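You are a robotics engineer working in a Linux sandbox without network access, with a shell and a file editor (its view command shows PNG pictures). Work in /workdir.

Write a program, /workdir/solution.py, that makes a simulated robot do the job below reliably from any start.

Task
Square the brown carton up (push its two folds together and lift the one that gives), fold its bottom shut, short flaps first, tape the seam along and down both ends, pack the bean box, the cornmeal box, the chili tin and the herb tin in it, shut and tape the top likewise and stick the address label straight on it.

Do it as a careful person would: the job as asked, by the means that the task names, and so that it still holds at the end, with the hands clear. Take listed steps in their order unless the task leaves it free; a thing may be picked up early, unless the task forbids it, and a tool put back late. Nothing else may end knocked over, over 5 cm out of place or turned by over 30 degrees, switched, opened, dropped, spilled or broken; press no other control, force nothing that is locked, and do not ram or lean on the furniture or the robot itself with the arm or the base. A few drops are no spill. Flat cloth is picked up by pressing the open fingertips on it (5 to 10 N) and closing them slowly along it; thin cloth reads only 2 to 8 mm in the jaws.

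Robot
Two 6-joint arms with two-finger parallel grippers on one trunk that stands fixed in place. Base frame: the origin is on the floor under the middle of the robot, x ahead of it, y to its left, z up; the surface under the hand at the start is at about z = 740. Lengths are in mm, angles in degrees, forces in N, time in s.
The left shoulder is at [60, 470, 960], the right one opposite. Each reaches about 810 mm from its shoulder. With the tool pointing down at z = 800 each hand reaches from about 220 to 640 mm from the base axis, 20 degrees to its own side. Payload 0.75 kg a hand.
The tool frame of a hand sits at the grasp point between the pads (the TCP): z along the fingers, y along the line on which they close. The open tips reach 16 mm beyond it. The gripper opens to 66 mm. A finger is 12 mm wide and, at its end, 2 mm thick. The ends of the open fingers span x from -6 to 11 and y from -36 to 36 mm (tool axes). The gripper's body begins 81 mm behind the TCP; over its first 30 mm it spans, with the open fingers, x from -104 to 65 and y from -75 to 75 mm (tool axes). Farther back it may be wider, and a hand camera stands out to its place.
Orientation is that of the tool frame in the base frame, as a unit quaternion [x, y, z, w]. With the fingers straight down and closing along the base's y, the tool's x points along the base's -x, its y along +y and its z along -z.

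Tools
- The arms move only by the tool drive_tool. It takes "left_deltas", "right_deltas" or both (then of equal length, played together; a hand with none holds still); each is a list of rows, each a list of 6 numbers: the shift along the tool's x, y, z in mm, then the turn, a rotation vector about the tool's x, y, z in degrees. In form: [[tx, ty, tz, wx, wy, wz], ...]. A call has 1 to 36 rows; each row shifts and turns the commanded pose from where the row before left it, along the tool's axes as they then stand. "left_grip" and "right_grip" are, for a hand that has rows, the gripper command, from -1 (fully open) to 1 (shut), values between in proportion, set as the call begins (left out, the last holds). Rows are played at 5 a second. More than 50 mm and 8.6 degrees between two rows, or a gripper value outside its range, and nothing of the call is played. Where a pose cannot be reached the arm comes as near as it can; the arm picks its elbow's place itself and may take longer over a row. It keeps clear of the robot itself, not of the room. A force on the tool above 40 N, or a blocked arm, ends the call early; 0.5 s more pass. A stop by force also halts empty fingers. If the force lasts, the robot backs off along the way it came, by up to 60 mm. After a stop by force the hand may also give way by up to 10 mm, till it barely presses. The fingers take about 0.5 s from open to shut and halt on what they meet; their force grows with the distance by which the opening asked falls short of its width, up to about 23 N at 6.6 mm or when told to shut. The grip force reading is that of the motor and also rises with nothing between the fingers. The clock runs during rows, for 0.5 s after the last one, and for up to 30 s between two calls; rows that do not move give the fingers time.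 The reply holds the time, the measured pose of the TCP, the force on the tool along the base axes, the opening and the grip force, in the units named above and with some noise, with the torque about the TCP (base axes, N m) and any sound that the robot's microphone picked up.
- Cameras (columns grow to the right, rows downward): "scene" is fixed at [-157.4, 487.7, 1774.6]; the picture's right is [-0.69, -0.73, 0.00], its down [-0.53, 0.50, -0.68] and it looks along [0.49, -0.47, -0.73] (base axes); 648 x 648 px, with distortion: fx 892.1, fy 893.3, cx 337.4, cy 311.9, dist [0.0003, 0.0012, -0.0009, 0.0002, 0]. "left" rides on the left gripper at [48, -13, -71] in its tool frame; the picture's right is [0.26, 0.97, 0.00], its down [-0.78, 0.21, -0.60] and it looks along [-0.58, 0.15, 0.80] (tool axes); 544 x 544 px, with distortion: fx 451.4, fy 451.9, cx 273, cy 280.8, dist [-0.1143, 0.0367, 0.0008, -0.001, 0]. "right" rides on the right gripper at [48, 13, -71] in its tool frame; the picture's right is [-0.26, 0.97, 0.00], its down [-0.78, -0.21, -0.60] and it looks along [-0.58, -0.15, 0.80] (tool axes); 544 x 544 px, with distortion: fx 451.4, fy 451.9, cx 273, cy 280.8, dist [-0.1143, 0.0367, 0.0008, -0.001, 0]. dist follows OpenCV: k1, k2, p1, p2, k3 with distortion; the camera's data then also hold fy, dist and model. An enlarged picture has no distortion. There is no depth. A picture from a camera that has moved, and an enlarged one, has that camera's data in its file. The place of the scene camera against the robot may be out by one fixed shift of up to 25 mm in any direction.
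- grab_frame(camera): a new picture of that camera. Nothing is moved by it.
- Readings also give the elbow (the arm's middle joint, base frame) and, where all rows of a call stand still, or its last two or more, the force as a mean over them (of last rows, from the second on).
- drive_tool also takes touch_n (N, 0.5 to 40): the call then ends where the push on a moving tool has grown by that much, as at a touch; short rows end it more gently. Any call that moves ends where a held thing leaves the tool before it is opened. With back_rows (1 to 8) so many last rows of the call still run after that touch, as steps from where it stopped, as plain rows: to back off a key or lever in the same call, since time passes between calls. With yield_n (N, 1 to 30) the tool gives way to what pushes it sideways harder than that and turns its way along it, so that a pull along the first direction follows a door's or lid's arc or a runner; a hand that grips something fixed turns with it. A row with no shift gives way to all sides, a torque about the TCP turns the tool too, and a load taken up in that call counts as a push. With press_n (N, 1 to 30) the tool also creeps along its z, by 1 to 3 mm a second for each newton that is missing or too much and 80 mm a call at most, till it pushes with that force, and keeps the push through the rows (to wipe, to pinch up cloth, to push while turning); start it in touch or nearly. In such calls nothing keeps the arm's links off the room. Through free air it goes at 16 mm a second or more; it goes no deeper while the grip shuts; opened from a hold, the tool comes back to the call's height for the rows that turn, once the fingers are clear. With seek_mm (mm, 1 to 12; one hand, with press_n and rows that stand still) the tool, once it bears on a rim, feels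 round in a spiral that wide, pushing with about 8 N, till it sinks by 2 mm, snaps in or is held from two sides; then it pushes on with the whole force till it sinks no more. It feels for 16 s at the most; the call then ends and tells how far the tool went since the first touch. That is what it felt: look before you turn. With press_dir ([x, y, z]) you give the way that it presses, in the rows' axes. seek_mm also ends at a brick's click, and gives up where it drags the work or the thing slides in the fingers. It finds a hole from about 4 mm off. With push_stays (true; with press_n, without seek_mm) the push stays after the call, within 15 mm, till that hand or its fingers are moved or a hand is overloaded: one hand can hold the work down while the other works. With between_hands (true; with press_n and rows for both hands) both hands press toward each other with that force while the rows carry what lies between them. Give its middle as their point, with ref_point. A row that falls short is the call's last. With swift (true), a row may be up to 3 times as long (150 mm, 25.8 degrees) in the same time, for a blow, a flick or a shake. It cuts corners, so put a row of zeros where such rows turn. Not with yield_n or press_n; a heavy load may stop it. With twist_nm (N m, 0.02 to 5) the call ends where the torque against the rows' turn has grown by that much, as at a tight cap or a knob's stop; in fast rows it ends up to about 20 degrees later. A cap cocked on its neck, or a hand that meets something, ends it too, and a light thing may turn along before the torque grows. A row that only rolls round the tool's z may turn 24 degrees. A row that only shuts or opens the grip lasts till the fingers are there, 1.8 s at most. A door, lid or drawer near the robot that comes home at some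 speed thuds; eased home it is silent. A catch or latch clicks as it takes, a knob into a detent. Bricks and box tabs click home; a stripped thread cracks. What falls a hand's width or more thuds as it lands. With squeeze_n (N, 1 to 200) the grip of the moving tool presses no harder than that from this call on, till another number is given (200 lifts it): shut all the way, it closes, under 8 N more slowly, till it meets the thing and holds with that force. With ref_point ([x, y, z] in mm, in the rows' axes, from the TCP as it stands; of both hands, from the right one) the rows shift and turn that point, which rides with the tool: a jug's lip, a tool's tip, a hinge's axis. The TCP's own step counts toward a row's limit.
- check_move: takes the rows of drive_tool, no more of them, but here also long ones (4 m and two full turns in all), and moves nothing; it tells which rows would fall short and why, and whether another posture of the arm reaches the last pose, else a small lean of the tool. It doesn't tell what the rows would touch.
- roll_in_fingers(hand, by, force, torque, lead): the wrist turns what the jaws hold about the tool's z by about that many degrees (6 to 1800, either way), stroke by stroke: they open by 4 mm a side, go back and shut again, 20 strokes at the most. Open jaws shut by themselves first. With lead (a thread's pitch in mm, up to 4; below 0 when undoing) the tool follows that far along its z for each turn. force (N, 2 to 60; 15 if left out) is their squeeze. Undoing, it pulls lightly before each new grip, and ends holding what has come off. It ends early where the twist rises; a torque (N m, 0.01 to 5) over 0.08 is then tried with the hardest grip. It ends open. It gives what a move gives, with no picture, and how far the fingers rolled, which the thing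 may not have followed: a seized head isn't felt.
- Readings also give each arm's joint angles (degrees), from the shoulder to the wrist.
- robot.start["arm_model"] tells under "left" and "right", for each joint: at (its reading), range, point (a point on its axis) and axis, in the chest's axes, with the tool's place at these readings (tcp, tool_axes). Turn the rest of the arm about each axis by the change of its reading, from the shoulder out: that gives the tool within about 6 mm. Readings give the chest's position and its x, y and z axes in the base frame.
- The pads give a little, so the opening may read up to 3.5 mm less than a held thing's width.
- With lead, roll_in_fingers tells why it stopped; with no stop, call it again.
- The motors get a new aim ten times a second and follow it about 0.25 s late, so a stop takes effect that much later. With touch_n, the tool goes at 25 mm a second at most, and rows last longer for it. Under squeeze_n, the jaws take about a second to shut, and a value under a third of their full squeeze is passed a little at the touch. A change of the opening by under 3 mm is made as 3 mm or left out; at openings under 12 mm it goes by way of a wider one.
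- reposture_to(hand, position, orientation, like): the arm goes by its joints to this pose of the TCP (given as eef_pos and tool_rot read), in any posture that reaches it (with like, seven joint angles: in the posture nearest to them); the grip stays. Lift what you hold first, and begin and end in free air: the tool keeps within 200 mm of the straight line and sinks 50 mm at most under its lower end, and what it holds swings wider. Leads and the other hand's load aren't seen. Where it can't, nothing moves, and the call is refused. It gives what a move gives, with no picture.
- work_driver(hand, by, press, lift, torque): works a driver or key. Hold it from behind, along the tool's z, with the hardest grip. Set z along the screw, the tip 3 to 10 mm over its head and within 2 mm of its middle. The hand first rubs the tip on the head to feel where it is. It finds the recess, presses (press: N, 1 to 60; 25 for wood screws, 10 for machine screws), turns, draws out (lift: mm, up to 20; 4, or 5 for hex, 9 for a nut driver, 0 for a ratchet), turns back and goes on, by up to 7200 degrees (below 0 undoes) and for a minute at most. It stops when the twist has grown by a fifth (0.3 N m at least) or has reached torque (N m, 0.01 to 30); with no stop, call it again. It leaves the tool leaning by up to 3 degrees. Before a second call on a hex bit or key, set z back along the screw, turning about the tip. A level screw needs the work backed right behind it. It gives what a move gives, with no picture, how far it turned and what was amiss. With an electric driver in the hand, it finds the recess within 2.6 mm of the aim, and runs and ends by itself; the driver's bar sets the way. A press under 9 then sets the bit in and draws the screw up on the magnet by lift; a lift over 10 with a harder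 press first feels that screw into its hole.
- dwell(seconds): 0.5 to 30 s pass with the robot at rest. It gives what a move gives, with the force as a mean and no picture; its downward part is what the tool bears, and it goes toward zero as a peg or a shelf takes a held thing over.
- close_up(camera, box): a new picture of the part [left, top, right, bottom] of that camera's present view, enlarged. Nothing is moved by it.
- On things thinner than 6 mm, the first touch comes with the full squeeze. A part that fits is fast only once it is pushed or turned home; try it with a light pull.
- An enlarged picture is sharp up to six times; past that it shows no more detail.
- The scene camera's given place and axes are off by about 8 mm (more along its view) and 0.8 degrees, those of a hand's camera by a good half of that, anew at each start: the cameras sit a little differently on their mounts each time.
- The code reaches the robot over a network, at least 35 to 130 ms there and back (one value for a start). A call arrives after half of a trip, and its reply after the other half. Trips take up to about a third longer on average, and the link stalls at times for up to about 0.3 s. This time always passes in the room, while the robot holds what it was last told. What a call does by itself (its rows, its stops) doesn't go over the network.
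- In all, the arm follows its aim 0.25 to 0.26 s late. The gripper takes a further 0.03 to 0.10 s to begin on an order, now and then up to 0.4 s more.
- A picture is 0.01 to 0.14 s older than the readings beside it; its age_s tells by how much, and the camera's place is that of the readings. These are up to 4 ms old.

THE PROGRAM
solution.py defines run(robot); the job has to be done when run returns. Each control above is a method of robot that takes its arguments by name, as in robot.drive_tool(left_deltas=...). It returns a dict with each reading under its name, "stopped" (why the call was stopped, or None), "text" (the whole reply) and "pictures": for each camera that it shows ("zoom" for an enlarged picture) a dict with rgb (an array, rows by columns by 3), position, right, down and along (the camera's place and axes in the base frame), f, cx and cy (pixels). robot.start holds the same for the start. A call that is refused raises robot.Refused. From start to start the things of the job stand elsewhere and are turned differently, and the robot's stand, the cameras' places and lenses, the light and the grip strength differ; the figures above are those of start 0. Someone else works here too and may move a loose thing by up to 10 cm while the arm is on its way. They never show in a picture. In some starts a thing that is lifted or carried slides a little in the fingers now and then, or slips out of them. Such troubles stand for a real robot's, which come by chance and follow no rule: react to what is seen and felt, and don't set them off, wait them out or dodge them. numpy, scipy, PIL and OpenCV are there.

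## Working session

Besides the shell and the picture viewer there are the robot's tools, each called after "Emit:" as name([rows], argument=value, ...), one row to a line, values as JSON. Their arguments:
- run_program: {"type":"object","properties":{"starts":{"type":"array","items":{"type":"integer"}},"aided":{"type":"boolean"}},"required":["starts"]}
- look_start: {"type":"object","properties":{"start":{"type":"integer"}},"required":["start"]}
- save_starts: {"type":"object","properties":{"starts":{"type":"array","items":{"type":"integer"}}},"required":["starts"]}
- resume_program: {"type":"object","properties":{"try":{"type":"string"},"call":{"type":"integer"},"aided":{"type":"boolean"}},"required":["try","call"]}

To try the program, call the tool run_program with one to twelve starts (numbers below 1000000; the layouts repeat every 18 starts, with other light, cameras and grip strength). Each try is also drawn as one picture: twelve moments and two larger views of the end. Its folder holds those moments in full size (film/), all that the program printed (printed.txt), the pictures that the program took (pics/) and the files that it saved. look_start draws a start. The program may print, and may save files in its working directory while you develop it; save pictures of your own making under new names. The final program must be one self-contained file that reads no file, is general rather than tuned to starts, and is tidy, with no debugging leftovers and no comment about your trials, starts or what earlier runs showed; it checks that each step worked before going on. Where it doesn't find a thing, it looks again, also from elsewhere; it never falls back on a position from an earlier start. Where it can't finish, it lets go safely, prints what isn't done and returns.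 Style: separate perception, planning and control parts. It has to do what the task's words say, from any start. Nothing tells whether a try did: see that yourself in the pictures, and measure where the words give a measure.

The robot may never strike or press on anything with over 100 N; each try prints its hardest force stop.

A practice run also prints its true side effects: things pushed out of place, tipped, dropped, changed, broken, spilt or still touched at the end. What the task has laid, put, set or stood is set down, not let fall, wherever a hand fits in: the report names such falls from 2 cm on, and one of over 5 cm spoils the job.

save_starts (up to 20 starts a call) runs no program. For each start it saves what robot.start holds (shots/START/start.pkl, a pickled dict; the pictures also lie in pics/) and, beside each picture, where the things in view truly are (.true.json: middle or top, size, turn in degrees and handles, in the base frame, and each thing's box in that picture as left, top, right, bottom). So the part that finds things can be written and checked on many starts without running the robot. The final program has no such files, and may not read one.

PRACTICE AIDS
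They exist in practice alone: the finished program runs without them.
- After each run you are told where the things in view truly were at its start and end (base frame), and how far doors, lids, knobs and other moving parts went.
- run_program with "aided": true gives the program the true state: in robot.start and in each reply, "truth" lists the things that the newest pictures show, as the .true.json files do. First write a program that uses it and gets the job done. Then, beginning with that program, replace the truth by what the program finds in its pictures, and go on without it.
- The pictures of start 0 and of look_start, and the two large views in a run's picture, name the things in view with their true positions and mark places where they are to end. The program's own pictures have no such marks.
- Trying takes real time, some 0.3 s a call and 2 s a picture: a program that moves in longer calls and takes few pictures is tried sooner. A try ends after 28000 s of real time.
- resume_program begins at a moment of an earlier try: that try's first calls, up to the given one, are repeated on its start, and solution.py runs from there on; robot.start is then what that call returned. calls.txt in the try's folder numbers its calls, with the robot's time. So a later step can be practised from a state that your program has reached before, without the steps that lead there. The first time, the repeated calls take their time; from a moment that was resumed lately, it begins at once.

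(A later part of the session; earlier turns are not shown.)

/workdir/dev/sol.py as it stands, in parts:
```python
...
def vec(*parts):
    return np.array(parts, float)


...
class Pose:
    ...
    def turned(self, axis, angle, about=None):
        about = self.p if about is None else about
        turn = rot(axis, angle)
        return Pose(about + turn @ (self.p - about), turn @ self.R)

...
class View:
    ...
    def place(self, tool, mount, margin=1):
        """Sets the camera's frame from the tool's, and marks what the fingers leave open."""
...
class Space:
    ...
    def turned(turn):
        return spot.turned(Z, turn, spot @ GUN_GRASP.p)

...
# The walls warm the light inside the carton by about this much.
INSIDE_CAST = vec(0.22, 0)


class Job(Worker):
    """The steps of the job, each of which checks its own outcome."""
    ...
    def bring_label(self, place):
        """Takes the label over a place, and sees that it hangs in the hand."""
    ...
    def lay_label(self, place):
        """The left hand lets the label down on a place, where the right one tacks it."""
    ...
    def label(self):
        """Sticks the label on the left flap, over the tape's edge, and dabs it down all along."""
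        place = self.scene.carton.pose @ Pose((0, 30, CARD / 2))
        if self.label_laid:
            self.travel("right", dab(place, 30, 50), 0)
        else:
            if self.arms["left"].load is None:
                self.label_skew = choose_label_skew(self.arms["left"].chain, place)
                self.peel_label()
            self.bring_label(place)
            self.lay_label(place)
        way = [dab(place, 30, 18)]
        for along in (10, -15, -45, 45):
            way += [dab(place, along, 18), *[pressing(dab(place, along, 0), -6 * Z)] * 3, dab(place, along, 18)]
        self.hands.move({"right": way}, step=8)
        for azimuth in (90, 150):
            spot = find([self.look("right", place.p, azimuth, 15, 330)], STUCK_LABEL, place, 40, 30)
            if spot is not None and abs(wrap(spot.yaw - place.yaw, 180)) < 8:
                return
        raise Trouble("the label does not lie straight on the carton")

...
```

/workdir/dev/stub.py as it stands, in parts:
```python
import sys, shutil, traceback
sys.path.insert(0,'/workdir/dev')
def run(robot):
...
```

```bash
cd /workdir; cp solution.py /tmp/final_119.py; cat > /tmp/e8.py <<'E'
import sys; sys.path.insert(0,'/workdir/dev'); from ed import *
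f='parts/70_job.py'
sub(f,'''            self.bring_label(place)
            self.lay_label(place)
''','''            aim = place.turned(Z, -LABEL_TURN)
            self.bring_label(aim)
            self.lay_label(aim)
''')
sub(f,'''INSIDE_CAST = vec(0.22, 0)
''','''INSIDE_CAST = vec(0.22, 0)
# Held by one end, the label comes to lie turned to the left of the hand's line by about this much.
LABEL_TURN = 2.0
''')
E
./py /tmp/e8.py; ./build; cp dev/sol.py solution.py; diff /tmp/final_119.py solution.py
```

```text
1820a1821,1822
> # Held by one end, the label comes to lie turned to the left of the hand's line by about this much.
> LABEL_TURN = 2.0
2514,2515c2516,2518
<             self.bring_label(place)
<             self.lay_label(place)
---
>             aim = place.turned(Z, -LABEL_TURN)
>             self.bring_label(aim)
>             self.lay_label(aim)
```

Emit:
run_program(starts=[111,112,113,115,116,117])

```text
start 111: the program ran to its end; ended at 1243 s after 633 calls; force stops 0; side effects: none; picture: runs/120_start111/film.png
truly, at the start (base frame, mm): brown carton middle [365.0, -110.0, 742.0], turned -66.0 degrees; bean box middle [329.0, 82.0, 760.0], turned -11.0 degrees; brown carton inside top [325.0, -129.0, 818.0], turned -66.0 degrees; cornmeal box middle [521.0, 149.0, 760.0], turned 30.0 degrees; chili tin middle [279.0, 164.0, 760.0], turned -9.0 degrees; herb tin middle [402.0, 196.0, 760.0], turned 37.0 degrees; address label middle [636.0, 141.0, 815.0], turned -90.0 degrees; brown carton left bottom flap middle [273.0, -113.0, 748.0], turned to 0.0 degrees (shut 90.0, open 0.0); brown carton left wall middle [351.0, -78.0, 748.0], turned to 2.0 degrees (shut 90.0, open 0.0); brown carton front bottom flap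 middle [284.0, -147.0, 742.0], turned to 0.0 degrees (shut 90.0, open 0.0); brown carton left top flap middle [428.0, -43.0, 748.0], turned to 0.0 degrees (shut 90.0, open 0.0); brown carton front top flap middle [446.0, -74.0, 742.0], turned to 0.0 degrees (shut 90.0, open 0.0); brown carton back bottom flap middle [346.0, -284.0, 751.0], turned to 0.0 degrees (shut 90.0, open 0.0); brown carton back wall middle [427.0, -247.0, 751.0], turned to 178.0 degrees (shut 90.0, open 0.0); brown carton right bottom flap middle [364.0, -314.0, 744.0], turned to -0.0 degrees (shut 90.0, open 0.0); brown carton back top flap middle [508.0, -210.0, 751.0], turned to 0.0 degrees (shut 90.0, open 0.0)
truly, at the end (base frame, mm): brown carton middle [416.0, -82.0, 792.0], turned -2.0 degrees; address label middle [426.0, -129.0, 845.0], turned -93.0 degrees; wooden tray middle [397.0, 440.0, 752.0], turned -90.0 degrees; red tape gun middle [455.0, -454.0, 769.0], turned 3.0 degrees; brown carton back wall middle [410.0, -235.0, 792.0], turned to 90.1 degrees (shut 90.0, open 0.0); brown carton back top flap middle [412.0, -197.0, 843.0], turned to 90.3 degrees (shut 90.0, open 0.0); brown carton left top flap middle [340.0, -156.0, 839.0], turned to 90.0 degrees (shut 90.0, open 0.0); brown carton right top flap middle [487.0, -161.0, 839.0], turned to 90.0 degrees (shut 90.0, open 0.0); brown carton left wall middle [301.0, -154.0, 792.0], turned to 89.9 degrees (shut 90.0, open 0.0); brown carton front top flap middle [415.0, -120.0, 843.0], turned to 90.3 degrees (shut 90.0, open 0.0)
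truly, parts that move: brown carton left bottom flap turns from 90 (shut) to 0 (open) degrees: 0 at the start, 0 to 139.6 on the way, 89.7 at the end; brown carton left wall turns from 90 (shut) to 0 (open) degrees: 2 at the start, 2 to 135 on the way, 89.9 at the end; brown carton front bottom flap turns from 90 (shut) to 0 (open) degrees: 0 at the start, 0 to 90.3 on the way, 90 at the end; brown carton left top flap turns from 90 (shut) to 0 (open) degrees: 0 at the start, 0 to 131.5 on the way, 90 at the end; brown carton front top flap turns from 90 (shut) to 0 (open) degrees: 0 at the start, -51.6 to 90.3 on the way, 90.3 at the end; brown carton back bottom flap turns from 90 (shut) to 0 (open) degrees: 0 at the start, -0.7 to 90.3 on the way, 90 at the end; brown carton back wall turns from 90 (shut) to 0 (open) degrees: 178 at the start, 45 to 178 on the way, 90.1 at the end; brown carton right bottom flap turns from 90 (shut) to 0 (open) degrees: -0 at the start, -2.9 to 138.9 on the way, 89.7 at the end
The carton is packed, taped and labelled.

start 112: the program ran to its end; ended at 1325 s after 692 calls; force stops 0; side effects: none; picture: runs/120_start112/film.png
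truly, at the start (base frame, mm): brown carton middle [352.0, -215.0, 742.0], turned -90.0 degrees; bean box middle [255.0, -3.0, 760.0], turned -8.0 degrees; brown carton inside top [307.0, -214.0, 818.0], turned -90.0 degrees; cornmeal box middle [392.0, -54.0, 760.0], turned 1.0 degrees; chili tin middle [574.0, -107.0, 760.0], turned -88.0 degrees; herb tin middle [253.0, 78.0, 760.0], turned 3.0 degrees; address label middle [557.0, 100.0, 815.0], turned -95.0 degrees; brown carton back top flap middle [440.0, -365.0, 751.0], turned to 0.0 degrees (shut 90.0, open 0.0); brown carton back wall middle [351.0, -364.0, 751.0], turned to 178.0 degrees (shut 90.0, open 0.0); brown carton front top flap middle [441.0, -215.0, 742.0], turned to 0.0 degrees (shut 90.0, open 0.0); red tape gun middle [435.0, -553.0, 769.0], turned 22.0 degrees; brown carton left top flap middle [437.0, -180.0, 748.0], turned to 0.0 degrees (shut 90.0, open 0.0); brown carton back bottom flap middle [263.0, -364.0, 751.0], turned to 0.0 degrees (shut 90.0, open 0.0); brown carton left wall middle [352.0, -179.0, 748.0], turned to 2.0 degrees (shut 90.0, open 0.0); leaflet middle [734.0, -306.0, 873.0], turned -89.0 degrees; label feeder middle [583.0, 98.0, 777.0], turned -95.0 degrees
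truly, at the end (base frame, mm): brown carton middle [411.0, -90.0, 792.0], turned -6.0 degrees; address label middle [416.0, -135.0, 845.0], turned -98.0 degrees; red tape gun middle [439.0, -554.0, 769.0], turned 20.0 degrees; wooden tray middle [347.0, 340.0, 752.0], turned -90.0 degrees; brown carton back wall middle [395.0, -243.0, 792.0], turned to 90.5 degrees (shut 90.0, open 0.0); brown carton back top flap middle [400.0, -205.0, 843.0], turned to 90.3 degrees (shut 90.0, open 0.0); brown carton right top flap middle [476.0, -175.0, 839.0], turned to 90.0 degrees (shut 90.0, open 0.0); brown carton left top flap middle [330.0, -158.0, 839.0], turned to 90.0 degrees (shut 90.0, open 0.0); brown carton front top flap middle [407.0, -128.0, 843.0], turned to 90.3 degrees (shut 90.0, open 0.0); brown carton right wall middle [514.0, -179.0, 792.0], turned to 89.5 degrees (shut 90.0, open 0.0); brown carton left wall middle [292.0, -154.0, 792.0], turned to 89.5 degrees (shut 90.0, open 0.0)
truly, parts that move: brown carton back top flap turns from 90 (shut) to 0 (open) degrees: 0 at the start, -63.5 to 90.3 on the way, 90.3 at the end; brown carton back wall turns from 90 (shut) to 0 (open) degrees: 178 at the start, 45 to 178 on the way, 90.5 at the end; brown carton front top flap turns from 90 (shut) to 0 (open) degrees: 0 at the start, -52.5 to 90.3 on the way, 90.3 at the end; brown carton left top flap turns from 90 (shut) to 0 (open) degrees: 0 at the start, 0 to 132 on the way, 90 at the end; brown carton back bottom flap turns from 90 (shut) to 0 (open) degrees: 0 at the start, -1.8 to 90.4 on the way, 90 at the end; brown carton left wall turns from 90 (shut) to 0 (open) degrees: 2 at the start, 2 to 135 on the way, 89.5 at the end; brown carton left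 bottom flap turns from 90 (shut) to 0 (open) degrees: 0 at the start, 0 to 139 on the way, 89.7 at the end; brown carton front bottom flap turns from 90 (shut) to 0 (open) degrees: 0 at the start, 0 to 90.4 on the way, 90 at the end
The carton is packed, taped and labelled.

start 113: the program ran to its end; ended at 1629 s after 803 calls; force stops 0; side effects: none; picture: runs/120_start113/film.png
truly, at the start (base frame, mm): brown carton middle [422.0, -257.0, 742.0], turned -90.0 degrees; bean box middle [341.0, -88.0, 760.0], turned 35.0 degrees; brown carton inside top [378.0, -257.0, 818.0], turned -90.0 degrees; cornmeal box middle [589.0, -109.0, 760.0], turned -98.0 degrees; chili tin middle [325.0, 66.0, 760.0], turned -14.0 degrees; herb tin middle [412.0, 49.0, 760.0], turned -84.0 degrees; address label middle [552.0, 43.0, 815.0], turned -90.0 degrees; brown carton left bottom flap middle [337.0, -222.0, 748.0], turned to 0.0 degrees (shut 90.0, open 0.0); brown carton left wall middle [422.0, -222.0, 748.0], turned to 2.0 degrees (shut 90.0, open 0.0); brown carton front bottom flap middle [333.0, -257.0, 742.0], turned to 0.0 degrees (shut 90.0, open 0.0); brown carton left top flap middle [507.0, -222.0, 748.0], turned to 0.0 degrees (shut 90.0, open 0.0); brown carton front top flap middle [511.0, -257.0, 742.0], turned to 0.0 degrees (shut 90.0, open 0.0); brown carton back bottom flap middle [333.0, -407.0, 751.0], turned to 0.0 degrees (shut 90.0, open 0.0); brown carton back wall middle [422.0, -407.0, 751.0], turned to 178.0 degrees (shut 90.0, open 0.0); brown carton right bottom flap middle [337.0, -442.0, 744.0], turned to -0.0 degrees (shut 90.0, open 0.0); wooden tray middle [397.0, 290.0, 752.0], turned -90.0 degrees
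truly, at the end (base frame, mm): brown carton middle [423.0, -81.0, 792.0], turned 1.0 degrees; address label middle [432.0, -125.0, 845.0], turned -88.0 degrees; red tape gun middle [447.0, -646.0, 769.0], turned 6.0 degrees; wooden tray middle [397.0, 290.0, 752.0], turned -90.0 degrees; brown carton back wall middle [425.0, -235.0, 792.0], turned to 90.3 degrees (shut 90.0, open 0.0); lunch tin middle [320.0, 770.0, 760.0], turned -90.0 degrees; brown carton back top flap middle [425.0, -197.0, 843.0], turned to 90.3 degrees (shut 90.0, open 0.0); brown carton left top flap middle [350.0, -159.0, 839.0], turned to 90.0 degrees (shut 90.0, open 0.0); carrier stand middle [467.0, 825.0, 791.0], turned 0.0 degrees; brown carton right top flap middle [498.0, -158.0, 839.0], turned to 90.0 degrees (shut 90.0, open 0.0); brown carton left wall middle [312.0, -159.0, 792.0], turned to 89.7 degrees (shut 90.0, open 0.0); brown carton front top flap middle [423.0, -120.0, 843.0], turned to 90.3 degrees (shut 90.0, open 0.0)
truly, parts that move: brown carton left bottom flap turns from 90 (shut) to 0 (open) degrees: 0 at the start, 0 to 140.3 on the way, 89.7 at the end; brown carton left wall turns from 90 (shut) to 0 (open) degrees: 2 at the start, 2 to 135 on the way, 89.7 at the end; brown carton front bottom flap turns from 90 (shut) to 0 (open) degrees: 0 at the start, 0 to 90.3 on the way, 90 at the end; brown carton left top flap turns from 90 (shut) to 0 (open) degrees: 0 at the start, 0 to 131.9 on the way, 90 at the end; brown carton front top flap turns from 90 (shut) to 0 (open) degrees: 0 at the start, -53.6 to 90.3 on the way, 90.3 at the end; brown carton back bottom flap turns from 90 (shut) to 0 (open) degrees: 0 at the start, -0.7 to 90.4 on the way, 90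 at the end; brown carton back wall turns from 90 (shut) to 0 (open) degrees: 178 at the start, 45 to 178 on the way, 90.3 at the end; brown carton right bottom flap turns from 90 (shut) to 0 (open) degrees: -0 at the start, -2.4 to 140.2 on the way, 89.7 at the end
The carton is packed, taped and labelled.

start 115: the program ran to its end; ended at 1511 s after 760 calls; force stops 0; side effects: none; picture: runs/120_start115/film.png
truly, at the start (base frame, mm): brown carton middle [436.0, -179.0, 742.0], turned -114.0 degrees; bean box middle [323.0, -5.0, 760.0], turned 1.0 degrees; brown carton inside top [395.0, -161.0, 818.0], turned -114.0 degrees; cornmeal box middle [574.0, 22.0, 760.0], turned -19.0 degrees; chili tin middle [454.0, 194.0, 760.0], turned -90.0 degrees; herb tin middle [465.0, 45.0, 760.0], turned 145.0 degrees; address label middle [552.0, 143.0, 815.0], turned -90.0 degrees; brown carton left bottom flap middle [373.0, -112.0, 748.0], turned to 0.0 degrees (shut 90.0, open 0.0); brown carton front bottom flap middle [355.0, -142.0, 742.0], turned to 0.0 degrees (shut 90.0, open 0.0); brown carton left wall middle [450.0, -147.0, 748.0], turned to 2.0 degrees (shut 90.0, open 0.0); brown carton back bottom flap middle [293.0, -279.0, 751.0], turned to 0.0 degrees (shut 90.0, open 0.0); brown carton back wall middle [374.0, -316.0, 751.0], turned to 178.0 degrees (shut 90.0, open 0.0); brown carton right bottom flap middle [282.0, -312.0, 744.0], turned to -0.0 degrees (shut 90.0, open 0.0); brown carton left top flap middle [528.0, -182.0, 748.0], turned to 0.0 degrees (shut 90.0, open 0.0); brown carton front top flap middle [517.0, -216.0, 742.0], turned to 0.0 degrees (shut 90.0, open 0.0); brown carton right wall middle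 [359.0, -348.0, 744.0], turned to 2.0 degrees (shut 90.0, open 0.0)
truly, at the end (base frame, mm): brown carton middle [410.0, -83.0, 792.0], turned -3.0 degrees; address label middle [415.0, -125.0, 845.0], turned -92.0 degrees; red tape gun middle [448.0, -557.0, 769.0], turned 7.0 degrees; wooden tray middle [397.0, 390.0, 752.0], turned -90.0 degrees; brown carton back wall middle [404.0, -236.0, 792.0], turned to 90.6 degrees (shut 90.0, open 0.0); brown carton back top flap middle [406.0, -198.0, 843.0], turned to 90.3 degrees (shut 90.0, open 0.0); brown carton left top flap middle [334.0, -156.0, 839.0], turned to 90.0 degrees (shut 90.0, open 0.0); brown carton right top flap middle [481.0, -163.0, 839.0], turned to 90.0 degrees (shut 90.0, open 0.0); brown carton back bottom flap middle [406.0, -198.0, 742.0], turned to 90.0 degrees (shut 90.0, open 0.0); lunch tin middle [320.0, 870.0, 760.0], turned -90.0 degrees; brown carton left wall middle [295.0, -154.0, 792.0], turned to 89.4 degrees (shut 90.0, open 0.0); brown carton front top flap middle [408.0, -121.0, 843.0], turned to 90.3 degrees (shut 90.0, open 0.0); brown carton right wall middle [519.0, -165.0, 792.0], turned to 89.4 degrees (shut 90.0, open 0.0)
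truly, parts that move: brown carton left bottom flap turns from 90 (shut) to 0 (open) degrees: 0 at the start, 0 to 140.1 on the way, 89.7 at the end; brown carton front bottom flap turns from 90 (shut) to 0 (open) degrees: 0 at the start, 0 to 90.4 on the way, 90 at the end; brown carton left wall turns from 90 (shut) to 0 (open) degrees: 2 at the start, 2 to 135 on the way, 89.4 at the end; brown carton back bottom flap turns from 90 (shut) to 0 (open) degrees: 0 at the start, -1.5 to 90.4 on the way, 90 at the end; brown carton back wall turns from 90 (shut) to 0 (open) degrees: 178 at the start, 45 to 178 on the way, 90.6 at the end; brown carton right bottom flap turns from 90 (shut) to 0 (open) degrees: -0 at the start, -2.9 to 140.3 on the way, 89.7 at the end; brown carton left top flap turns from 90 (shut) to 0 (open) degrees: 0 at the start, 0 to 131.9 on the way, 90 at the end; brown carton front top flap turns from 90 (shut) to 0 (open) degrees: 0 at the start, -52 to 90.3 on the way, 90.3 at the end
The carton is packed, taped and labelled.

start 116: the program ran to its end; ended at 958 s after 512 calls; force stops 0; side effects: none; picture: runs/120_start116/film.png
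truly, at the start (base frame, mm): brown carton middle [358.0, -148.0, 742.0], turned -72.0 degrees; bean box middle [332.0, 81.0, 760.0], turned 31.0 degrees; brown carton inside top [315.0, -162.0, 818.0], turned -72.0 degrees; cornmeal box middle [551.0, 53.0, 760.0], turned -38.0 degrees; chili tin middle [286.0, 200.0, 760.0], turned -13.0 degrees; herb tin middle [469.0, 187.0, 760.0], turned -32.0 degrees; address label middle [573.0, 202.0, 815.0], turned -89.0 degrees; brown carton left bottom flap middle [266.0, -141.0, 748.0], turned to 0.0 degrees (shut 90.0, open 0.0); label feeder middle [599.0, 202.0, 777.0], turned -89.0 degrees; brown carton left wall middle [347.0, -115.0, 748.0], turned to 2.0 degrees (shut 90.0, open 0.0); brown carton front bottom flap middle [273.0, -176.0, 742.0], turned to 0.0 degrees (shut 90.0, open 0.0); wooden tray middle [397.0, 440.0, 752.0], turned -90.0 degrees; brown carton left top flap middle [428.0, -89.0, 748.0], turned to 0.0 degrees (shut 90.0, open 0.0); brown carton front top flap middle [442.0, -121.0, 742.0], turned to 0.0 degrees (shut 90.0, open 0.0); brown carton back bottom flap middle [319.0, -318.0, 751.0], turned to 0.0 degrees (shut 90.0, open 0.0); brown carton back wall middle [403.0, -291.0, 751.0], turned to 178.0 degrees (shut 90.0, open 0.0)
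truly, at the end (base frame, mm): brown carton middle [405.0, -86.0, 792.0], turned -4.0 degrees; bean box middle [357.0, -128.0, 767.0], turned 176.0 degrees; brown carton inside top [399.0, -163.0, 748.0], turned -4.0 degrees; cornmeal box middle [532.0, 115.0, 760.0], turned -37.0 degrees; chili tin middle [286.0, 200.0, 760.0], turned -13.0 degrees; herb tin middle [388.0, 265.0, 760.0], turned -33.0 degrees; address label middle [573.0, 202.0, 815.0], turned -89.0 degrees; wooden tray middle [397.0, 440.0, 752.0], turned -90.0 degrees; red tape gun middle [482.0, -488.0, 769.0], turned -16.0 degrees; brown carton back top flap middle [398.0, -259.0, 876.0], turned to -30.6 degrees (shut 90.0, open 0.0); brown carton back wall middle [399.0, -240.0, 792.0], turned to 92.3 degrees (shut 90.0, open 0.0); brown carton left top flap middle [290.0, -155.0, 877.0], turned to 0.0 degrees (shut 90.0, open 0.0); brown carton right top flap middle [514.0, -171.0, 877.0], turned to 0.0 degrees (shut 90.0, open 0.0); brown carton back bottom flap middle [402.0, -202.0, 742.0], turned to 90.3 degrees (shut 90.0, open 0.0); brown carton left wall middle [290.0, -155.0, 792.0], turned to 87.7 degrees (shut 90.0, open 0.0)
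truly, parts that move: brown carton left bottom flap turns from 90 (shut) to 0 (open) degrees: 0 at the start, 0 to 139 on the way, 89.9 at the end; brown carton left wall turns from 90 (shut) to 0 (open) degrees: 2 at the start, 2 to 135 on the way, 87.7 at the end; brown carton front bottom flap turns from 90 (shut) to 0 (open) degrees: 0 at the start, 0 to 90.4 on the way, 90.3 at the end; brown carton left top flap turns from 90 (shut) to 0 (open) degrees: 0 at the start, 0 to 0 on the way, 0 at the end; brown carton front top flap turns from 90 (shut) to 0 (open) degrees: 0 at the start, -49.6 to 1.7 on the way, -23.1 at the end; brown carton back bottom flap turns from 90 (shut) to 0 (open) degrees: 0 at the start, -1.7 to 90.3 on the way, 90.3 at the end; brown carton back wall turns from 90 (shut) to 0 (open) degrees: 178 at the start, 45 to 178 on the way, 92.3 at the end; brown carton right bottom flap turns from 90 (shut) to 0 (open) degrees: -0 at the start, -3 to 138.2 on the way, 90 at the end
Stopped: the cornmeal box cannot be brought to the right hand. Not done: packing, folding the top's short flaps, raising the top's long flaps, folding the top's long flaps, taping the top, sticking the label on, putting the tape gun back, clearing the hands.

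start 117: the program ran to its end; ended at 1573 s after 829 calls; force stops 4, the hardest at 44 N; side effects: none; picture: runs/120_start117/film.png
truly, at the start (base frame, mm): brown carton middle [389.0, -235.0, 742.0], turned -118.0 degrees; bean box middle [282.0, -37.0, 760.0], turned -14.0 degrees; brown carton inside top [350.0, -214.0, 818.0], turned -118.0 degrees; cornmeal box middle [427.0, -15.0, 760.0], turned 56.0 degrees; chili tin middle [262.0, 57.0, 760.0], turned 108.0 degrees; herb tin middle [442.0, 104.0, 760.0], turned -178.0 degrees; address label middle [570.0, 36.0, 815.0], turned -102.0 degrees; brown carton left wall middle [406.0, -204.0, 748.0], turned to 2.0 degrees (shut 90.0, open 0.0); brown carton left bottom flap middle [331.0, -164.0, 748.0], turned to 0.0 degrees (shut 90.0, open 0.0); brown carton front bottom flap middle [311.0, -193.0, 742.0], turned to 0.0 degrees (shut 90.0, open 0.0); brown carton left top flap middle [481.0, -244.0, 748.0], turned to 0.0 degrees (shut 90.0, open 0.0); brown carton front top flap middle [468.0, -277.0, 742.0], turned to 0.0 degrees (shut 90.0, open 0.0); brown carton back wall middle [318.0, -367.0, 751.0], turned to 178.0 degrees (shut 90.0, open 0.0); brown carton back bottom flap middle [240.0, -325.0, 751.0], turned to 0.0 degrees (shut 90.0, open 0.0); brown carton back top flap middle [397.0, -409.0, 751.0], turned to 0.0 degrees (shut 90.0, open 0.0); wooden tray middle [347.0, 340.0, 752.0], turned -90.0 degrees
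truly, at the end (base frame, mm): brown carton middle [405.0, -76.0, 792.0], turned -4.0 degrees; address label middle [410.0, -122.0, 845.0], turned -95.0 degrees; red tape gun middle [412.0, -588.0, 769.0], turned -9.0 degrees; wooden tray middle [347.0, 340.0, 752.0], turned -90.0 degrees; brown carton back wall middle [397.0, -229.0, 792.0], turned to 90.6 degrees (shut 90.0, open 0.0); brown carton back top flap middle [399.0, -191.0, 843.0], turned to 90.3 degrees (shut 90.0, open 0.0); leaflet middle [700.0, -344.0, 873.0], turned -95.0 degrees; brown carton left top flap middle [327.0, -148.0, 839.0], turned to 90.0 degrees (shut 90.0, open 0.0); brown carton right top flap middle [474.0, -158.0, 839.0], turned to 90.0 degrees (shut 90.0, open 0.0)
truly, parts that move: brown carton left wall turns from 90 (shut) to 0 (open) degrees: 2 at the start, 2 to 135 on the way, 89.4 at the end; brown carton left bottom flap turns from 90 (shut) to 0 (open) degrees: 0 at the start, 0 to 141.1 on the way, 89.7 at the end; brown carton front bottom flap turns from 90 (shut) to 0 (open) degrees: 0 at the start, 0 to 90.3 on the way, 90 at the end; brown carton left top flap turns from 90 (shut) to 0 (open) degrees: 0 at the start, 0 to 131.9 on the way, 90 at the end; brown carton front top flap turns from 90 (shut) to 0 (open) degrees: 0 at the start, -56.5 to 90.3 on the way, 90.3 at the end; brown carton back wall turns from 90 (shut) to 0 (open) degrees: 178 at the start, 45 to 178 on the way, 90.6 at the end; brown carton back bottom flap turns from 90 (shut) to 0 (open) degrees: 0 at the start, -1.5 to 90.3 on the way, 90 at the end; brown carton back top flap turns from 90 (shut) to 0 (open) degrees: 0 at the start, -63.3 to 90.3 on the way, 90.3 at the end
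The carton is packed, taped and labelled.
```

```bash
cd /workdir; ls runs | tail -8; ls runs/120_start116; cat runs/120_start116/printed.txt | tail -30; cmp dev/sol.py solution.py; wc -l parts/*
```

```text
scene_82.pkl
scene_83.pkl
scene_9.pkl
scene_92.pkl
scene_93.pkl
scene_94.pkl
scene_96.pkl
scene_97.pkl
calls.txt
film
film.png
pics
printed.txt
solution.py
Stopped: the cornmeal box cannot be brought to the right hand. Not done: packing, folding the top's short flaps, raising the top's long flaps, folding the top's long flaps, taping the top, sticking the label on, putting the tape gun back, clearing the hands.
    19 parts/00_head.py
   135 parts/10_geometry.py
   111 parts/20_arm.py
   192 parts/30_things.py
   186 parts/40_views.py
   205 parts/45_finding.py
    81 parts/50_routes.py
   203 parts/55_moves.py
   212 parts/57_choices.py
   209 parts/60_control.py
   230 parts/65_skills.py
   725 parts/70_job.py
    21 parts/80_run.py
  2529 total
```

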